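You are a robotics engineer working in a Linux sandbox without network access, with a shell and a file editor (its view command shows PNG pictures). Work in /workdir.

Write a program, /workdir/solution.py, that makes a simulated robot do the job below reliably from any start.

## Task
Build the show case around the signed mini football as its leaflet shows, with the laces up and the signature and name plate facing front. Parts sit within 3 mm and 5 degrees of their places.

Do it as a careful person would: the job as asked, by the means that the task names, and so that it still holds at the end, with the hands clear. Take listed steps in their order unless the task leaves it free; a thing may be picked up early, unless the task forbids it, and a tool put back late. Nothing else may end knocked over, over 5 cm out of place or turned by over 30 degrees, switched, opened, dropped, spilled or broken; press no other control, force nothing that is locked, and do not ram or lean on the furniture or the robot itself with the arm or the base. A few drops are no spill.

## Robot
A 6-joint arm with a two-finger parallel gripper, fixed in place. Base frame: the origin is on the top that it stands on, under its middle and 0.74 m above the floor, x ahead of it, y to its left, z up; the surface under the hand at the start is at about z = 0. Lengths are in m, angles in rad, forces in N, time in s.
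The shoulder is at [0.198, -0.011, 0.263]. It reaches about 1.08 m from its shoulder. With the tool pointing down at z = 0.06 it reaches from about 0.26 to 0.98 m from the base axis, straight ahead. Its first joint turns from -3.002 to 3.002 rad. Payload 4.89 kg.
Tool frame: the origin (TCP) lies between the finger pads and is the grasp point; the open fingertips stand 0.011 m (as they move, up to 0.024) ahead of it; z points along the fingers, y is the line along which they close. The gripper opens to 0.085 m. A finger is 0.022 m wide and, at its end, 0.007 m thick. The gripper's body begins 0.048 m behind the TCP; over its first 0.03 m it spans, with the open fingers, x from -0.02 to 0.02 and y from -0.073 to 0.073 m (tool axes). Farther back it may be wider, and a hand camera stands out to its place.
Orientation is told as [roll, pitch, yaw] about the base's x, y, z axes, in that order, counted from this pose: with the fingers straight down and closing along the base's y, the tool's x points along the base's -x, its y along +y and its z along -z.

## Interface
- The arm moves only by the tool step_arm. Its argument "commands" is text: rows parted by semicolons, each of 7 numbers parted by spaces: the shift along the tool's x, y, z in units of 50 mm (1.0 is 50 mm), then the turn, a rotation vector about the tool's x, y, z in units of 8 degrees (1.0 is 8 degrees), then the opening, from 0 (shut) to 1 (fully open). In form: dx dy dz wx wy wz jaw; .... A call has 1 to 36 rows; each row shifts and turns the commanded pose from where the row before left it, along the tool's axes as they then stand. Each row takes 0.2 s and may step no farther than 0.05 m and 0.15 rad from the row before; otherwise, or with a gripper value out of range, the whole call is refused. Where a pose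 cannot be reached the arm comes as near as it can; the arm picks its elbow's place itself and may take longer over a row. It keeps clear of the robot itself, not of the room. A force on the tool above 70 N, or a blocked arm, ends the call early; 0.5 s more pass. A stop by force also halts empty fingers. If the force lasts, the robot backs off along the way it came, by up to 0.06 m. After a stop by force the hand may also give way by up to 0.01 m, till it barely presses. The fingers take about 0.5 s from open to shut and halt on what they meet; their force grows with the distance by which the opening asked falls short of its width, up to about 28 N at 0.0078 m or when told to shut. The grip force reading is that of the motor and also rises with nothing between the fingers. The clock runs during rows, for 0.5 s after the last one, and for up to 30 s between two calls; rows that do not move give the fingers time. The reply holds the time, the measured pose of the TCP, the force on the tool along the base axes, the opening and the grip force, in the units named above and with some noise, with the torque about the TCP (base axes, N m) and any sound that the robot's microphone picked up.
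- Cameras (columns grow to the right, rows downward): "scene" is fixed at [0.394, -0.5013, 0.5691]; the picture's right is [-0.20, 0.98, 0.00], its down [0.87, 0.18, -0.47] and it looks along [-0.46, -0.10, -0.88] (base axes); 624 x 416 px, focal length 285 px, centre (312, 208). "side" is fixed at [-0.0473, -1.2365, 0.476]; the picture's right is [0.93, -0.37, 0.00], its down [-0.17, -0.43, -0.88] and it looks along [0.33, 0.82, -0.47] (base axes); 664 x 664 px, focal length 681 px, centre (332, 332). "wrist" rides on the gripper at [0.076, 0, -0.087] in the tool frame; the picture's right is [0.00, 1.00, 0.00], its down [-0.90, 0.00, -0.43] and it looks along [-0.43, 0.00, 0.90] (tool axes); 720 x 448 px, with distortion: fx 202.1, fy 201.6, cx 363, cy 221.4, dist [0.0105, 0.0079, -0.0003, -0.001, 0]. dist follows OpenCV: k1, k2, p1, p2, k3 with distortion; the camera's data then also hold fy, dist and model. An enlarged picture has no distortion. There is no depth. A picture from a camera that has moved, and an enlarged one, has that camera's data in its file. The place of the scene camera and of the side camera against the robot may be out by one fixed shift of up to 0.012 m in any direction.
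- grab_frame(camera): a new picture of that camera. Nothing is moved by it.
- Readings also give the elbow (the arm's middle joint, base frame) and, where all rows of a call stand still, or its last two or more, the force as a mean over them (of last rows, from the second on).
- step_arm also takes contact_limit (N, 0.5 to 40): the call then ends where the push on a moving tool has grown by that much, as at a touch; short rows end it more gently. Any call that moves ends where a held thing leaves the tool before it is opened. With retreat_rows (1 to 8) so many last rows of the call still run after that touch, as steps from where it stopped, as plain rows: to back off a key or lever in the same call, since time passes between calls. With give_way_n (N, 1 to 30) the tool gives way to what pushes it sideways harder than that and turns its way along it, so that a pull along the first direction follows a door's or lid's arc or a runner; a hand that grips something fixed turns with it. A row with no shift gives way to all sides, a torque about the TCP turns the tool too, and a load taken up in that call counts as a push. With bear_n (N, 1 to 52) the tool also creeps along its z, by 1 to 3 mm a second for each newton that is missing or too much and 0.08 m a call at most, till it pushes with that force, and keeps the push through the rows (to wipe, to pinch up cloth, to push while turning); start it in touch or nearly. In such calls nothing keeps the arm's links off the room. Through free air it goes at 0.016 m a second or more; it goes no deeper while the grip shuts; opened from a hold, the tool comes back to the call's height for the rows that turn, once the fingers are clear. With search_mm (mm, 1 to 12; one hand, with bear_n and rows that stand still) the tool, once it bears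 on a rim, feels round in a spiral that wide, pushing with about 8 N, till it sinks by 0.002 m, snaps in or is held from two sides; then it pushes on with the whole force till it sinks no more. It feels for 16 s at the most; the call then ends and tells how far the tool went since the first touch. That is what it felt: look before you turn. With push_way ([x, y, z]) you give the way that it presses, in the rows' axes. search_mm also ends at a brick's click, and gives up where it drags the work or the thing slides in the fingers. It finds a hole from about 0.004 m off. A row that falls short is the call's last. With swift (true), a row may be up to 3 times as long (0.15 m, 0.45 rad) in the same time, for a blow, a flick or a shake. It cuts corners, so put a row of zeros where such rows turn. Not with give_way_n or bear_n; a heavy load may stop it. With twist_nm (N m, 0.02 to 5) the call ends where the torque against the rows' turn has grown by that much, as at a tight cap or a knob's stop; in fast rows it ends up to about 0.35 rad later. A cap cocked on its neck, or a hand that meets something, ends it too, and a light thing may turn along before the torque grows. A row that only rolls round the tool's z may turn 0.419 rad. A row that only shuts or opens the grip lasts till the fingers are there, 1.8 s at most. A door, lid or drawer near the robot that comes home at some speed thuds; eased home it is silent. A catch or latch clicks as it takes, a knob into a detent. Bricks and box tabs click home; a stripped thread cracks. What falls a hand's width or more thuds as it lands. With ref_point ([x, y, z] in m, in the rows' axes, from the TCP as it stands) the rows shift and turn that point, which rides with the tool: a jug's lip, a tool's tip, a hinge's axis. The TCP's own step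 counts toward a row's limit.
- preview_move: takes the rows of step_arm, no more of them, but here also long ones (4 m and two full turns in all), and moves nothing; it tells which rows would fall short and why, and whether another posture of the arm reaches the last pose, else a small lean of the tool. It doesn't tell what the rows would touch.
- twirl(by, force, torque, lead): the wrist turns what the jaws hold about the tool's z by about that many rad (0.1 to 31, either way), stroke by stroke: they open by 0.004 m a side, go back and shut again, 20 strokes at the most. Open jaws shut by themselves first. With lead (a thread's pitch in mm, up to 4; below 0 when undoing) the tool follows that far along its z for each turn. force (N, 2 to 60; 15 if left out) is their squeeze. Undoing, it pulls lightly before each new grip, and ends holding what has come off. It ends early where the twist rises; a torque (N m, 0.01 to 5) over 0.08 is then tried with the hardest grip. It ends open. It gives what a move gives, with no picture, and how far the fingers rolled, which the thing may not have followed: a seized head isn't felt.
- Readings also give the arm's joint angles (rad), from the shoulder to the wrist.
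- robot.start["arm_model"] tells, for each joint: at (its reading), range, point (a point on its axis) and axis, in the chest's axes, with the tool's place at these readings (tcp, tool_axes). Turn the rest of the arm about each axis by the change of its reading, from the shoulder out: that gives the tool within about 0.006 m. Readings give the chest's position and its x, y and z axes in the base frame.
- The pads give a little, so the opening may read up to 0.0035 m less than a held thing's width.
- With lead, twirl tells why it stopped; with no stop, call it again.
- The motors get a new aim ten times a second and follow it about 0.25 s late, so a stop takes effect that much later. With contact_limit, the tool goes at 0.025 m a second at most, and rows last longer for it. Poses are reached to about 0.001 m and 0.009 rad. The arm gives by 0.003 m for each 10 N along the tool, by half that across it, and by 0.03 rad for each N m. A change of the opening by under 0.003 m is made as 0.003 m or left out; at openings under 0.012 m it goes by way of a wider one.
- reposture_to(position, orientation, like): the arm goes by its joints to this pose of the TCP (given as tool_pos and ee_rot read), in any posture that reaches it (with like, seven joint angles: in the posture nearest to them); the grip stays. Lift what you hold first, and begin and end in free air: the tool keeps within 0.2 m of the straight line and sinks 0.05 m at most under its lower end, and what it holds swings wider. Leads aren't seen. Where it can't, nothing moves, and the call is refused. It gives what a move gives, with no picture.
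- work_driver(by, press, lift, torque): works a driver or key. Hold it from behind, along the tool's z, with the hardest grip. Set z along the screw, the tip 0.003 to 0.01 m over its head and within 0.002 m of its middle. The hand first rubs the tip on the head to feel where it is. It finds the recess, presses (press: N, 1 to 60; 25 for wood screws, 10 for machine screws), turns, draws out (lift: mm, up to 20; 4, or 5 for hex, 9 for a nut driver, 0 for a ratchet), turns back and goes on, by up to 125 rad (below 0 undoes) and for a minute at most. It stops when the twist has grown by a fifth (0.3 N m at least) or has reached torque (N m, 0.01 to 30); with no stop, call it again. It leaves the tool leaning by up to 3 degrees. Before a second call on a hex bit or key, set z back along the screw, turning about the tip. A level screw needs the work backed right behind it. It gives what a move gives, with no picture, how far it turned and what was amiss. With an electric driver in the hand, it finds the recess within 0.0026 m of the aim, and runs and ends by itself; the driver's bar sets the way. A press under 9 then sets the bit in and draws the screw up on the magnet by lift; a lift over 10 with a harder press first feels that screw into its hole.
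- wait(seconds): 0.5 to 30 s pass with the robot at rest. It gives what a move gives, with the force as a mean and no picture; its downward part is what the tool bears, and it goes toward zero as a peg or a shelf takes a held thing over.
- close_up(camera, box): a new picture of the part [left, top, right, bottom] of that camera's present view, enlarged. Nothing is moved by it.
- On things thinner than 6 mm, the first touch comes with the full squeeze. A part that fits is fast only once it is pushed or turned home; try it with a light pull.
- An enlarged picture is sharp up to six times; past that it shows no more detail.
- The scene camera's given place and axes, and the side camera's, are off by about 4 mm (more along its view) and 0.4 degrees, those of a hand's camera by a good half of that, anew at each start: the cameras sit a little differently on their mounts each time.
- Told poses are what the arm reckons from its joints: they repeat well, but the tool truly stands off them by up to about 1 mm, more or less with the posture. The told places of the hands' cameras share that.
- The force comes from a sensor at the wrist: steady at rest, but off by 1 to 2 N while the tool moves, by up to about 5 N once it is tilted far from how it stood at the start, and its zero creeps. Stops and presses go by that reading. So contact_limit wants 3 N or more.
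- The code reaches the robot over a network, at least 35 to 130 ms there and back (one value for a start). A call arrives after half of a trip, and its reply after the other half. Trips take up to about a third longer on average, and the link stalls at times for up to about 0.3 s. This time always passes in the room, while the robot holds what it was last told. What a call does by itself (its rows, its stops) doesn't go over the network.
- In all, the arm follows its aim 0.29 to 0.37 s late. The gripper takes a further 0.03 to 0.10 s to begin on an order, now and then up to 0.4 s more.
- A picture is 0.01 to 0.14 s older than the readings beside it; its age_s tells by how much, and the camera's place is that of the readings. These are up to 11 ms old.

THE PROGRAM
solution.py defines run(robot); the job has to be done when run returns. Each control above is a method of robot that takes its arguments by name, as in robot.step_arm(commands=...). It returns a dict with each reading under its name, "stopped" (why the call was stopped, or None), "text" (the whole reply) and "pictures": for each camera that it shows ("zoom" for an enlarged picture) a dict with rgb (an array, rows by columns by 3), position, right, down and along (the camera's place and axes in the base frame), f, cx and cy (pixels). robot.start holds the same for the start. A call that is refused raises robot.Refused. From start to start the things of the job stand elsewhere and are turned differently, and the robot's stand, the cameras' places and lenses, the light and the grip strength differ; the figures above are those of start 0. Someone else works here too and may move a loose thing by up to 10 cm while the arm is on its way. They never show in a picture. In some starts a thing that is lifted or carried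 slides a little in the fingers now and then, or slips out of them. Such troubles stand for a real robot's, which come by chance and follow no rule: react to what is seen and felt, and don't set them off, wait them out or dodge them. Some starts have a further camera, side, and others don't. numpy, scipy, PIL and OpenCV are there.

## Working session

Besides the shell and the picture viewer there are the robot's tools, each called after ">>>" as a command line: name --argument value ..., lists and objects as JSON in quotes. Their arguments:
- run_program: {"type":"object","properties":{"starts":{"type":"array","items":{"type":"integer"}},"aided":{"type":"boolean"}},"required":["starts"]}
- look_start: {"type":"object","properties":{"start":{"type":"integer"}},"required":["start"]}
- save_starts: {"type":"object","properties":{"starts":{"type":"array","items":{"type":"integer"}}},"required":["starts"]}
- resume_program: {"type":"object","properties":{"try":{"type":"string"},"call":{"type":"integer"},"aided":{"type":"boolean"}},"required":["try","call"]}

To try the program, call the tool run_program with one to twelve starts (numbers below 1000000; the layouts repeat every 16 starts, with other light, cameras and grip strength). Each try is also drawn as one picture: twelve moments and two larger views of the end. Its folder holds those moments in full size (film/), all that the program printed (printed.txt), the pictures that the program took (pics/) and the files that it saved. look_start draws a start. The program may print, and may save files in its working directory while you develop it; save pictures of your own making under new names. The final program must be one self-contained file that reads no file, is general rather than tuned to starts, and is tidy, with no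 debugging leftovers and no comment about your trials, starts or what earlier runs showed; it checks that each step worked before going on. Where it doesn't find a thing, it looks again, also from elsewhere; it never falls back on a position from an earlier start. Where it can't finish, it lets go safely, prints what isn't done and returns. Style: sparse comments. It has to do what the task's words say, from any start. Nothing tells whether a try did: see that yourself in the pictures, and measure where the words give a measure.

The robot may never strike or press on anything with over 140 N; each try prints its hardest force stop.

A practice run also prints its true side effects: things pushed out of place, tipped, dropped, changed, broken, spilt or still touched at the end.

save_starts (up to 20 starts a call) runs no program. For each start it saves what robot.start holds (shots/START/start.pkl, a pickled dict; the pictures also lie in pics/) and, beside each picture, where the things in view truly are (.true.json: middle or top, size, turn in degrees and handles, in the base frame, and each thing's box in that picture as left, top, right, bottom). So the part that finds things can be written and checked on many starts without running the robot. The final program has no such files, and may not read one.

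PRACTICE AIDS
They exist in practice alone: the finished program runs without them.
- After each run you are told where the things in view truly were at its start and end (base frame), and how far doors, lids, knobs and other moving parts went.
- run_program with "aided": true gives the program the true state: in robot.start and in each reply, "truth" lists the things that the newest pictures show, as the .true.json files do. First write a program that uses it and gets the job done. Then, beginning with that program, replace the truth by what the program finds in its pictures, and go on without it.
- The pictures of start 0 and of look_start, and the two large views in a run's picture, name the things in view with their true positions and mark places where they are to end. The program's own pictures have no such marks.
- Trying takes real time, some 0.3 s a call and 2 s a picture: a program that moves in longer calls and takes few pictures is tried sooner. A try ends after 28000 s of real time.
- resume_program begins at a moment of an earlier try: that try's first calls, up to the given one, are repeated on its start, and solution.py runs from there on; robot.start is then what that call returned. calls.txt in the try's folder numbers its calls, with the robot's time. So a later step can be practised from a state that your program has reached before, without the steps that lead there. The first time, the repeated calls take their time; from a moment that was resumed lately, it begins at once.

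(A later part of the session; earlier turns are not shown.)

```bash
cd /workdir && cat dev_truth.py dev_hook.py ov.py dv.py mont.py
```

```text
NAMES = {"show case base": BASE, "ball cradle": CRADLE, "signed mini football": BALL, "grooved post": POST, "long clear pane": LONG_PANE,
         "short clear pane": SHORT_PANE, "show case lid": LID, "name plate": PLATE, "pane board": BOARD, "football board": BOARD}
def survey(self):
    truth = self.arm.robot.start["truth"]
    if isinstance(truth, dict): truth = truth.get("things", truth)
    seen = set()
    for t in truth:
        if t["name"] in NAMES and (t["name"], tuple(t["centre"])) not in seen:
            seen.add((t["name"], tuple(t["centre"])))
            sh = NAMES[t["name"]]; c = list(t["centre"])
            if sh is BOARD: c[2] = .0045
            if sh is POST: c[2] = .0535
            self.parts.append(Part(sh, flat(*c, math.radians(t["yaw"]))))
    print([p.shape.name for p in self.parts])
    self.base = next(p for p in self.parts if p.shape is BASE)
    self.camera.balance(View(self.arm.robot.start["pictures"]["wrist"]))
    self.calibrate()
Job.survey = survey


# ---- practice only
import pickle, traceback, os
np.set_printoptions(precision=2, suppress=True, linewidth=200)
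def show(T): return f"{np.round(T[:3,3]*1e3,2)} {np.round(np.degrees(Rotation.from_matrix(T[:3,:3]).as_euler('xyz')),2)}"
DEV = dict(n=0, truth={}, fits=[], pics=0, calls=0, job=None, quiet=False)
_fit = fit
def fit(shape, T, views, prior, spans=None, frame=None, **k):
    R, share = _fit(shape, T, views, prior, spans, frame, **k)
    if not DEV['quiet']:
        import inspect as _i
        who = [f.function for f in _i.stack()[1:4] if f.function != 'measure'][0]
        F = T if frame is None else frame
        print(f"  fit{len(DEV['fits'])} c{DEV['calls']} {who} {shape.name} {share:.2f} by {show(inv(F) @ R @ inv(T) @ F)} -> {show(R)}")
        tr = [t for t in DEV['truth'].get(DEV['calls'], []) if 'centre' in t and np.linalg.norm(np.array(t['centre']) - R[:3, 3]) < .02 and shape.name.split()[-1] in t['name']]
        if tr and who != 'calibrate' and shape is not BASE: print('       truth', np.round(np.array(tr[0]['centre']) * 1e3), tr[0]['yaw'], 'tilt', tr[0].get('tilt'))
        DEV['fits'].append(dict(shape=shape.name, T0=T, T=R, share=share, prior=prior, spans=spans, frame=frame, who=who, k=k,
                                views=[dict(id=v.id, frame=v.frame, cover=v.cover, gains=DEV['job'].camera.gains) for v in views]))
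    return R, share
_vinit = View.__init__
def _init(self, picture, *a, **k):
    _vinit(self, picture, *a, **k); self.id = DEV['calls']
View.__init__ = _init
class Spy:
    def __init__(s, robot): s.r = robot; s.start = robot.start; s.Refused = robot.Refused
    def __getattr__(s, name):
        def call(**k):
            DEV['calls'] += 1
            r = getattr(s.r, name)(**k)
            if r.get('stopped'): print('  STOP', DEV['calls'], r['stopped'], r.get('ft_force'), r.get('tool_pos'))
            if r.get('truth'): DEV['truth'][DEV['calls']] = r['truth']
            if name == 'step_arm':
                DEV.setdefault('log', []).append((DEV['calls'], k, {a: r.get(a) for a in ('clock','tool_pos','ee_rot','ft_force','torque','grip_width','gripper_force','stopped','joint angles')}))
                for line in r['text'].splitlines():
                    if line.split(':')[0] not in ('clock','tool_pos','ee_rot','ft_force','torque','grip_width','gripper_force','joint angles','elbow','chest position','chest axes','joints allow a turn about the tool\'s z of') and 'mean' not in line: print('  TEXT', DEV['calls'], line[:200])
            return r
        return call
_settle = Arm.settle
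def settle(self, goal, points, tolerance):
    n = DEV['calls']; _settle(self, goal, points, tolerance)
    off = (apply(self.pose, points) - apply(goal, points))
    print(f"  settle {DEV['calls']-n} calls, off {np.round(off.mean(0)*1e3,2)} max {np.linalg.norm(off[:,:2],axis=1).max()*1e3:.2f} tilt {np.round(turn_of(goal@inv(self.pose))*1e3,1)}")
Arm.settle = settle
_feel = Arm.feel_down
def feel(self, distance, limit):
    z = self.pose[2, 3]; n = len(DEV['log']); r = _feel(self, distance, limit)
    print(f"  feel c{DEV['calls']} {distance*1e3:.1f} -> {r} went {(z-self.pose[2,3])*1e3:.1f}", [tuple(l[2]['ft_force']) for l in DEV['log'][n-1:]][-4:])
    return r
Arm.feel_down = feel
_grip = Arm.grip
def grip(self, width):
    _grip(self, width); print(f"  grip c{DEV['calls']} {width*1e3:.1f} -> {self.width*1e3:.1f}", DEV['log'][-1][2]['gripper_force'], self.force, 'tool', show(self.pose @ DOWN), 't', DEV['log'][-1][2]['clock'])
Arm.grip = grip
_jinit = Job.__init__
def jinit(self, robot): DEV['job'] = self; _jinit(self, robot)
Job.__init__ = jinit
_run = run
def run(robot):
    try: _run(Spy(robot))
    except Exception: traceback.print_exc(file=__import__('sys').stdout)
    finally:
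        pickle.dump({k: v for k, v in DEV.items() if k != 'job'}, open('dev.pkl', 'wb'))
        print('mount', show(DEV['job'].camera.mount), 'gains', DEV['job'].camera.gains, 'calls', DEV['calls'])
# ov.py run fit-numbers...: overlays of logged fits
from dv import *
SH={s.name:s for s in (BOARD,BASE,CRADLE,BALL,PLATE,POST,SHORT_PANE,LONG_PANE,LID)}
def rundir(r): return sorted(glob.glob(f'/workdir/runs/{int(r):03d}_*'))[0]
def load(r): return pickle.load(open(rundir(r)+'/dev.pkl','rb'))
import functools
@functools.cache
def zooms(r): return sorted(glob.glob(f"{rundir(r)}/pics/*_zoom.png"),key=lambda f:int(os.path.basename(f).split('_')[0]))
@functools.cache
def ids(r): return [int(l.split()[0]) for l in open(rundir(r)+'/calls.txt') if 'close_up' in l]
def views(r,f):
    out=[]
    for v in f['views']:
        w=View(loadpic(zooms(r)[ids(r).index(v['id'])]),v['gains'],cover=v['cover']); w.frame=v['frame']; out.append(w)
    return out
if __name__=='__main__':
    r=sys.argv[1]; D=load(r); ims=[]
    for n in sys.argv[2:]:
        f=D['fits'][int(n)]
        for w in views(r,f):
            im=draw(w,[(SH[f['shape']],f['T'])],gain=1.2); cv2.putText(im,f"{n} {f['who']} {f['share']:.2f}",(4,16),0,.6,(0,255,255),1); ims.append(im)
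    tile(ims,3 if len(ims)>4 else 2,sc=.8 if len(ims)>4 else 1)
import glob,json,pickle,os,sys
exec(''.join(open(f).read() for f in sorted(glob.glob('/workdir/src/[a-z]_*.py'))))
np.set_printoptions(precision=2,suppress=True,linewidth=200)
def show(T): return f"{np.round(T[:3,3]*1e3,2)} {np.round(np.degrees(Rotation.from_matrix(T[:3,:3]).as_euler('xyz')),2)}"
def draw(view,items,sc=1,gain=1.0):
    im=np.clip(view.rgb*gain,0,255).astype(np.uint8)[...,::-1].copy()
    im=cv2.resize(im,None,fx=sc,fy=sc,interpolation=cv2.INTER_CUBIC)
    for shape,T in items:
        e=Edges(shape,T,view,.6*MM)
        if not e.count: continue
        o,s=e.peaks(max(.4*MM,e.pixel)); uv=(view.project(e.points)+.5)*sc-.5
        for p,oo,ss in zip(uv,o,s):
            ok=abs(oo)<max(.35*MM,.8*e.pixel) and ss>.2
            cv2.circle(im,tuple(np.rint(p*16).astype(int)),20,(0,255,0) if ok else (0,0,255),-1,cv2.LINE_AA,4)
    return im
def tile(ims,cols,out='/workdir/pics/m.png',sc=1):
    ims=[cv2.resize(i,None,fx=sc,fy=sc,interpolation=cv2.INTER_AREA) for i in ims] if sc!=1 else ims
    h=max(i.shape[0] for i in ims); w=max(i.shape[1] for i in ims); rows=-(-len(ims)//cols)
    M=np.zeros((rows*h,cols*w,3),np.uint8)
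    for k,i in enumerate(ims): M[k//cols*h:k//cols*h+i.shape[0],k%cols*w:k%cols*w+i.shape[1]]=i if i.ndim==3 else i[...,None]
    cv2.imwrite(out,M)
def loadpic(f):
    d={k:(np.array(v) if isinstance(v,list) else v) for k,v in json.load(open(f[:-4]+'.json')).items()}
    d['rgb']=cv2.imread(f)[...,::-1].copy(); return d
import cv2,sys,numpy as np
out=sys.argv[1]; cols=int(sys.argv[2]); sc=float(sys.argv[3]); fs=sys.argv[4:]
ims=[cv2.imread(f) for f in fs]
ims=[cv2.resize(i,None,fx=sc,fy=sc,interpolation=cv2.INTER_AREA if sc<1 else cv2.INTER_CUBIC) for i in ims]
h=max(i.shape[0] for i in ims); w=max(i.shape[1] for i in ims)
rows=(len(ims)+cols-1)//cols
M=np.zeros((rows*h,cols*w,3),np.uint8)
for k,i in enumerate(ims):
    M[k//cols*h:k//cols*h+i.shape[0],k%cols*w:k%cols*w+i.shape[1]]=i
    cv2.putText(M,fs[k].split('/')[-1][:-4],(k%cols*w+3,k//cols*h+14),0,0.45,(0,255,255),1)
cv2.imwrite(out,M)
```

```bash
cd /workdir && grep -n "fit\|truth" runs/012_start0/printed.txt | cut -c1-190 | sed -n 1,140p
```

```text
2:  fit0 c3 calibrate base 1.00 by [ 2.14 -1.54  1.1 ] [-0.07 -0.21  0.28] -> [ 202.42 -514.12   12.1 ] [ -0.07  -0.21 -90.72]
3:  fit1 c6 calibrate base 0.98 by [-0.05  1.9   1.28] [-0.03  0.17  0.02] -> [ 204.32 -514.1    12.28] [ -0.03   0.17 -90.7 ]
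4:  fit2 c10 calibrate base 0.95 by [-0.97  1.41  1.24] [-0.03  0.07  0.01] -> [ 205.74 -513.14   12.24] [ -0.03   0.07 -90.69]
5:  fit3 c13 calibrate base 0.94 by [-1.58 -1.1   1.2 ] [-0.16 -0.23  0.  ] -> [ 204.66 -511.55   12.2 ] [ -0.16  -0.23 -90.69]
6:  fit4 c16 calibrate base 0.89 by [-0.86 -0.94  1.56] [-0.06 -0.21  0.05] -> [ 203.73 -510.68   12.56] [ -0.06  -0.21 -90.64]
7:  fit5 c19 calibrate base 1.00 by [ 2.19 -1.33  1.41] [-0.2   0.   -0.09] -> [ 202.38 -512.85   12.41] [ -0.2    0.   -90.73]
8:  fit6 c25 inspect cradle 0.87 by [-0.09 -0.3   0.09] [ 0.04 -0.01 -0.21] -> [ 233.74 -334.84   17.09] [   0.04   -0.01 -105.21]
9:       truth [ 234. -335.   17.] -105.0 tilt 0
10:  fit7 c28 take cradle 1.00 by [-0.18  0.44  0.01] [ 0.12 -0.02  0.03] -> [ 234.2  -334.78   17.1 ] [   0.16   -0.03 -105.18]
11:       truth [ 234. -335.   17.] -105.0 tilt 0
13:  fit8 c33 measure_held cradle 1.00 by [-0.12 -0.12  0.12] [ 0.03 -0.35  0.17] -> [ 214.08 -513.18   49.59] [  0.52  -0.15 -90.85]
14:       truth [ 214. -513.   49.] -91.0 tilt 0
15:  fit9 c34 measure_base base 0.88 by [-0.41  0.51  0.5 ] [-0.    0.    0.01] -> [ 204.34 -512.22   11.5 ] [ -0.08  -0.06 -90.59]
21:  fit10 c56 measure_base base 0.95 by [-0.03  0.02 -0.05] [-0.   -0.    0.01] -> [ 204.36 -512.19   11.46] [ -0.08  -0.06 -90.58]
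22:  fit11 c57 put cradle 0.98 by [ 0.1  -0.58  0.56] [-0.16  0.1   0.11] -> [ 213.6  -512.27   25.74] [ -0.27  -0.05 -90.63]
23:       truth [ 214. -512.   25.] -91.0 tilt 0
25:  fit12 c63 inspect football 0.83 by [ 0.79 -0.38  0.55] [-0.11 -0.02  0.18] -> [ 366.62 -329.79   35.55] [ -0.11  -0.02 -89.82]
26:       truth [ 367. -329.   35.] -90.0 tilt 0
27:  fit13 c66 take football 0.60 by [ 0.37  0.39 -0.02] [-0.    0.07  0.05] -> [ 367.02 -330.16   35.53] [ -0.11   0.04 -89.77]
28:       truth [ 367. -329.   35.] -90.0 tilt 0
30:  fit14 c71 measure_held football 0.63 by [ 0.15  0.07 -0.39] [0.01 0.14 0.  ] -> [ 214.02 -511.82   79.02] [ -0.29   0.19 -90.7 ]
31:       truth [ 214. -511.   78.] -91.0 tilt 0
32:  fit15 c72 measure_base base 0.93 by [ 0.55 -0.11 -0.07] [-0.   -0.   -0.02] -> [ 204.24 -512.74   11.38] [ -0.08  -0.06 -90.6 ]
38:  fit16 c84 measure_base base 1.00 by [-0.06 -0.17  0.01] [-0.   -0.    0.01] -> [ 204.07 -512.68   11.39] [ -0.08  -0.06 -90.59]
39:  fit17 c85 put football 0.69 by [-0.19 -0.05  0.38] [-0.    0.43 -0.04] -> [ 214.29 -513.43   55.2 ] [ -0.24   0.62 -90.75]
40:       truth [ 214. -513.   54.] -91.0 tilt 0
42:  fit18 c91 inspect name plate 0.85 by [ 0.98  0.1  -1.27] [-0.42  0.04  0.1 ] -> [ 365.1  -194.98   20.73] [ -0.42   0.04 -89.9 ]
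43:       truth [ 365. -194.   22.] -90.0 tilt 0
44:  fit19 c94 take name plate 0.43 by [-0.18  0.38 -0.02] [-0.04 -0.    0.02] -> [ 365.48 -194.8    20.71] [ -0.45   0.04 -89.88]
45:       truth [ 365. -194.   22.] -90.0 tilt 0
47:  fit20 c99 measure_held name plate 0.46 by [0.01 0.54 1.69] [ 0.15 -0.15 -0.5 ] -> [ 145.41 -511.91   52.92] [ -0.15  -0.28 -90.08]
48:       truth [ 145. -511.   56.] -91.0 tilt 0
49:  fit21 c100 measure_base base 0.93 by [ 0.1   0.33 -0.09] [-0.   -0.    0.01] -> [ 204.39 -512.78   11.3 ] [ -0.08  -0.06 -90.58]
55:  fit22 c120 measure_base base 0.93 by [ 0.14 -0.19  0.05] [0. 0. 0.] -> [ 204.2  -512.93   11.35] [ -0.08  -0.06 -90.58]
56:  fit23 c121 put name plate 0.46 by [-0.04 -0.11 -0.19] [-0.08 -0.05 -0.17] -> [ 144.5  -511.94   23.52] [ -0.23  -0.27 -90.77]
57:       truth [ 144. -512.   27.] -91.0 tilt 0
59:  fit24 c127 inspect post 0.84 by [0.33 0.31 0.5 ] [0.08 0.07 0.3 ] -> [ 225.31 -785.33   54.  ] [  0.08   0.07 -89.7 ]
60:       truth [ 225. -785.   54.] -90.0 tilt 0
61:  fit25 c130 take post 0.76 by [ 0.28 -0.36 -0.07] [-0.23 -0.02 -0.08] -> [ 224.95 -785.61   53.93] [ -0.15   0.06 -89.78]
62:       truth [ 225. -785.   54.] -90.0 tilt 0
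64:  fit26 c135 measure_held post 0.75 by [-0.1   0.34 -0.85] [ 0.1   0.25 -0.  ] -> [ 168.51 -450.1    88.28] [ -0.22   0.42 -90.3 ]
65:       truth [ 168. -450.   86.] -90.0 tilt 0
66:  fit27 c136 measure_base base 0.80 by [-0.16  0.06 -0.14] [ 0.    0.   -0.07] -> [ 204.26 -512.77   11.21] [ -0.08  -0.06 -90.65]
70:  fit28 c152 measure_held post 0.70 by [-0.19 -0.01 -3.56] [0.09 1.34 0.11] -> [ 169.85 -450.14   76.16] [ -0.19   1.36 -90.63]
71:       truth [ 170. -450.   70.] -91.0 tilt 0
72:  fit29 c153 measure_base base 0.70 by [ 0.27 -0.11  0.06] [0.   0.   0.03] -> [ 204.15 -513.04   11.27] [ -0.08  -0.06 -90.62]
77:  fit30 c171 measure_held post 0.65 by [ 0.09 -0.5   7.86] [-0.44 -3.19  0.13] -> [ 169.29 -451.94   65.32] [  0.5   -3.43 -90.93]
78:       truth [ 169. -451.   70.] -91.0 tilt 3
79:  fit31 c172 measure_base base 0.79 by [-0.17  0.14  0.04] [0.   0.   0.04] -> [ 204.29 -512.87   11.31] [ -0.08  -0.06 -90.58]
85:  fit32 c208 measure_base base 0.75 by [-0.   -0.15 -0.01] [0.   0.   0.04] -> [ 204.14 -512.86   11.31] [ -0.08  -0.06 -90.54]
86:  fit33 c209 put post 0.79 by [-0.98  0.01 -0.36] [ 0.07 -0.59 -0.12] -> [ 169.72 -449.47   47.23] [ -0.07  -0.53 -90.74]
87:       truth [ 170. -449.   53.] -91.0 tilt 0
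89:  fit34 c219 inspect post 0.82 by [ 0.43 -0.43  0.59] [-0.69 -0.03 -2.35] -> [ 324.57 -785.43   54.09] [ -0.69  -0.03 -92.35]
90:       truth [ 325. -785.   54.] -90.0 tilt 0
91:  fit35 c222 take post 0.84 by [ 0.14  0.67 -0.19] [ 0.4  -0.06  1.41] -> [ 325.24 -785.59   53.89] [ -0.3   -0.07 -90.94]
92:       truth [ 325. -785.   54.] -90.0 tilt 0
94:  fit36 c227 measure_held post 0.75 by [0.24 0.11 5.61] [ 0.02 -1.8  -0.13] -> [ 260.3  -451.8    80.87] [  0.09  -1.93 -90.68]
95:       truth [ 260. -451.   86.] -90.0 tilt 0
96:  fit37 c228 measure_base base 0.82 by [ 0.46 -0.27 -0.19] [-0.   0.   0.1] -> [ 203.87 -513.32   11.11] [ -0.08  -0.06 -90.44]
101:  fit38 c239 measure_held post 0.75 by [ 0.15  0.01 -0.44] [ 0.   -0.05 -0.03] -> [ 259.13 -451.44   74.75] [ -0.02  -0.08 -90.65]
102:       truth [ 259. -450.   80.] -90.0 tilt 2
103:  fit39 c240 measure_base base 0.80 by [ 0.04 -0.   -0.08] [-0.  0.  0.] -> [ 203.87 -513.36   11.03] [ -0.08  -0.06 -90.44]
108:  fit40 c250 measure_held post 0.77 by [ 0.1   0.21 -0.43] [0.04 0.01 0.03] -> [ 259.51 -451.25   74.28] [ -0.06  -0.08 -90.68]
109:       truth [ 259. -450.   79.] -90.0 tilt 2
110:  fit41 c251 measure_base base 0.76 by [-0.02  0.12 -0.07] [-0.    0.   -0.17] -> [ 203.98 -513.35   10.96] [ -0.08  -0.06 -90.61]
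115:  fit42 c265 measure_held post 0.76 by [0.12 0.03 0.11] [ 0.04  0.14 -0.09] -> [ 259.82 -451.55   74.17] [ -0.09   0.07 -90.58]
116:       truth [ 260. -451.   79.] -91.0 tilt 2
117:  fit43 c266 measure_base base 0.78 by [-0.01  0.15  0.12] [-0.   -0.    0.21] -> [ 204.14 -513.34   11.08] [ -0.08  -0.06 -90.4 ]
123:  fit44 c301 measure_base base 0.84 by [-0.33 -0.4   0.  ] [-0.    0.   -0.22] -> [ 203.74 -513.01   11.08] [ -0.08  -0.06 -90.61]
124:  fit45 c302 put post 0.87 by [-0.19 -0.18  2.13] [ 0.    1.35 -0.07] -> [ 259.44 -451.7    50.19] [ -0.09   1.13 -90.43]
125:       truth [ 259. -450.   53.] -91.0 tilt 0
127:  fit46 c316 inspect post 0.88 by [ 0.64 -0.18  0.51] [ 0.03  0.01 -0.26] -> [ 224.82 -847.64   54.01] [  0.03   0.01 -90.26]
128:       truth [ 225. -847.   54.] -90.0 tilt 0
129:  fit47 c319 take post 0.76 by [-0.01  0.04 -0.07] [0.08 0.02 0.3 ] -> [ 224.86 -847.62   53.94] [  0.11   0.03 -89.96]
130:       truth [ 225. -847.   54.] -90.0 tilt 0
132:  fit48 c324 measure_held post 0.79 by [-0.16  0.93  0.68] [ 0.54 -0.02  0.32] -> [ 166.07 -575.16   86.76] [  0.21   0.54 -90.93]
133:       truth [ 167. -574.   87.] -91.0 tilt 0
134:  fit49 c325 measure_base base 0.79 by [-0.53  0.02 -0.09] [0.   0.   0.01] -> [ 203.76 -512.48   10.99] [ -0.08  -0.06 -90.61]
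140:  fit50 c343 measure_base base 0.76 by [-0.11  0.17  0.01] [-0.   -0.   -0.03] -> [ 203.93 -512.37   11.  ] [ -0.08  -0.06 -90.63]
141:  fit51 c344 put post 0.97 by [ 0.01 -0.16  0.09] [0.41 0.03 0.12] -> [ 167.88 -574.59   52.46] [  0.33   0.16 -90.41]
142:       truth [ 168. -574.   53.] -90.0 tilt 0
144:  fit52 c351 inspect post 0.90 by [ 0.67 -0.5   0.26] [ 0.03 -0.04 -0.09] -> [ 324.5  -847.67   53.76] [  0.03  -0.04 -90.09]
145:       truth [ 325. -847.   54.] -90.0 tilt 0
146:  fit53 c354 take post 0.72 by [ 0.24  0.12 -0.05] [0.06 0.05 0.18] -> [ 324.61 -847.91   53.71] [  0.08   0.01 -89.91]
147:       truth [ 325. -847.   54.] -90.0 tilt 0
149:  fit54 c359 measure_held post 0.75 by [-0.13  1.16 -0.  ] [ 0.23 -0.16  0.24] -> [ 257.59 -576.14   86.71] [  0.04   0.23 -90.85]
150:       truth [ 258. -575.   87.] -91.0 tilt 0
151:  fit55 c360 measure_base base 0.41 by [ 0.44 -0.48  0.  ] [-0.   -0.    0.38] -> [ 203.45 -512.81   11.  ] [ -0.08  -0.06 -90.25]
157:  fit56 c380 measure_base base 0.55 by [-0.27 -0.6  -0.13] [ 0.   -0.   -0.45] -> [ 202.85 -512.54   10.88] [ -0.08  -0.06 -90.71]
158:  fit57 c381 put post 0.98 by [ 0.2   0.05 -0.06] [ 0.22 -0.    0.15] -> [ 257.7  -575.38   52.55] [  0.21   0.05 -90.  ]
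159:       truth [ 258. -574.   53.] -90.0 tilt 0
161:  fit58 c387 inspect short pane 0.74 by [ 0.45 -1.26  1.38] [-2.61  0.14  0.1 ] -> [ 188.74 -683.45   47.38] [ -2.61   0.14 -89.9 ]
162:       truth [ 190. -683.   46.] -90.0 tilt 2
163:  fit59 c390 take short pane 0.82 by [-1.43  0.9  -0.13] [ 0.36  0.   -0.08] -> [ 189.63 -682.01   47.22] [ -2.25   0.13 -89.98]
164:       truth [ 190. -683.   46.] -90.0 tilt 2
166:  fit60 c395 measure_held short pane 0.71 by [ 0.02 -0.26  1.38] [-0.04  1.19 -0.43] -> [ 212.95 -450.86  152.02] [-0.14  0.98 -0.49]
167:       truth [ 214. -451.  146.] -1.0 tilt 0
168:  fit61 c396 measure_base base 0.96 by [0.08 0.74 0.06] [-0.   -0.    0.14] -> [ 203.59 -512.63   10.93] [ -0.08  -0.06 -90.57]
173:  fit62 c406 measure_held short pane 0.71 by [-0.02  0.11  0.87] [-0.   -0.45  0.17] -> [ 214.9  -450.33  140.45] [ 0.03 -0.22 -0.65]
174:       truth [ 216. -450.  135.] -1.0 tilt 0
175:  fit63 c407 measure_base base 0.98 by [-0.13  0.21  0.17] [ 0.   -0.   -0.03] -> [ 203.8 -512.5   11.1] [ -0.08  -0.06 -90.59]
180:  fit64 c417 measure_held short pane 0.77 by [ 0.   -0.24  1.36] [-0.04 -0.02 -0.01] -> [ 214.48 -450.34  139.29] [-0.04  0.22 -0.65]
181:       truth [ 215. -450.  135.] -1.0 tilt 0
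182:  fit65 c418 measure_base base 0.97 by [ 0.24 -0.12  0.11] [ 0.   -0.    0.04] -> [ 203.68 -512.74   11.21] [ -0.08  -0.06 -90.55]
186:  fit66 c438 measure_held short pane 0.71 by [0.01 0.15 1.18] [-0.01 -0.43  0.04] -> [ 215.68 -450.29  137.81] [-0.04 -0.21 -0.69]
187:       truth [ 216. -450.  135.] -1.0 tilt 0
188:  fit67 c439 measure_base base 0.98 by [-0.04  0.05 -0.11] [-0.    0.   -0.01] -> [ 203.73 -512.7    11.1 ] [ -0.08  -0.06 -90.56]
192:  fit68 c451 measure_held short pane 0.70 by [ 0.   -0.01  0.36] [-0.03 -0.01  0.02] -> [ 214.99 -450.59  138.55] [-0.01 -0.21 -0.7 ]
193:       truth [ 216. -451.  136.] -1.0 tilt 0
194:  fit69 c452 measure_base base 0.98 by [-0.13  0.08 -0.1 ] [ 0.    0.   -0.03] -> [ 203.81 -512.57   11.01] [ -0.08  -0.06 -90.59]
199:  fit70 c465 measure_held short pane 0.69 by [0.02 0.09 1.  ] [-0.1   0.15  0.17] -> [ 214.91 -450.65  139.64] [ 0.09  0.05 -0.93]
200:       truth [ 215. -451.  133.] -1.0 tilt 1
201:  fit71 c466 measure_base base 0.98 by [ 0.02  0.11 -0.06] [-0.   -0.    0.01] -> [ 203.92 -512.59   10.95] [ -0.08  -0.06 -90.58]
```

```bash
cd /workdir && python3 ov.py 12 20 26 30 36 60 62 19 59 23
```

```text
(no output)
```

View /workdir/pics/m.png

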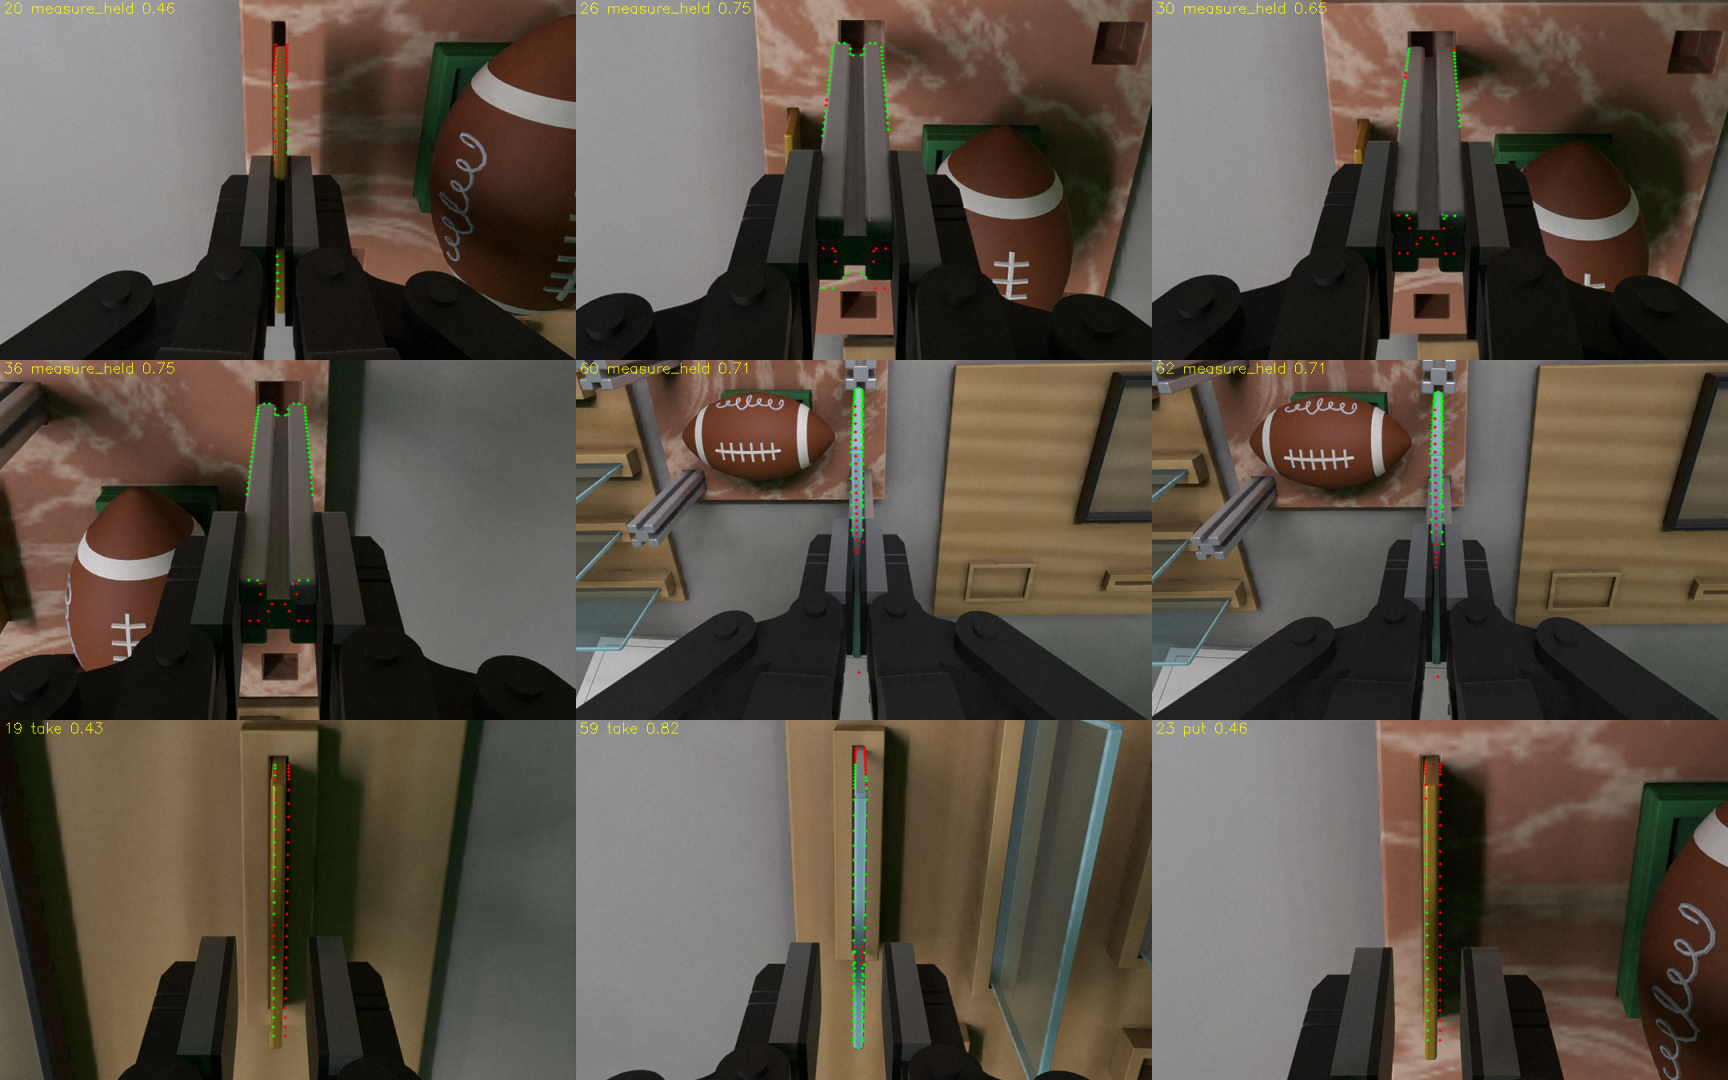

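```bash
cd /workdir && python3 ov.py 12 18 58
```

```text
(no output)
```

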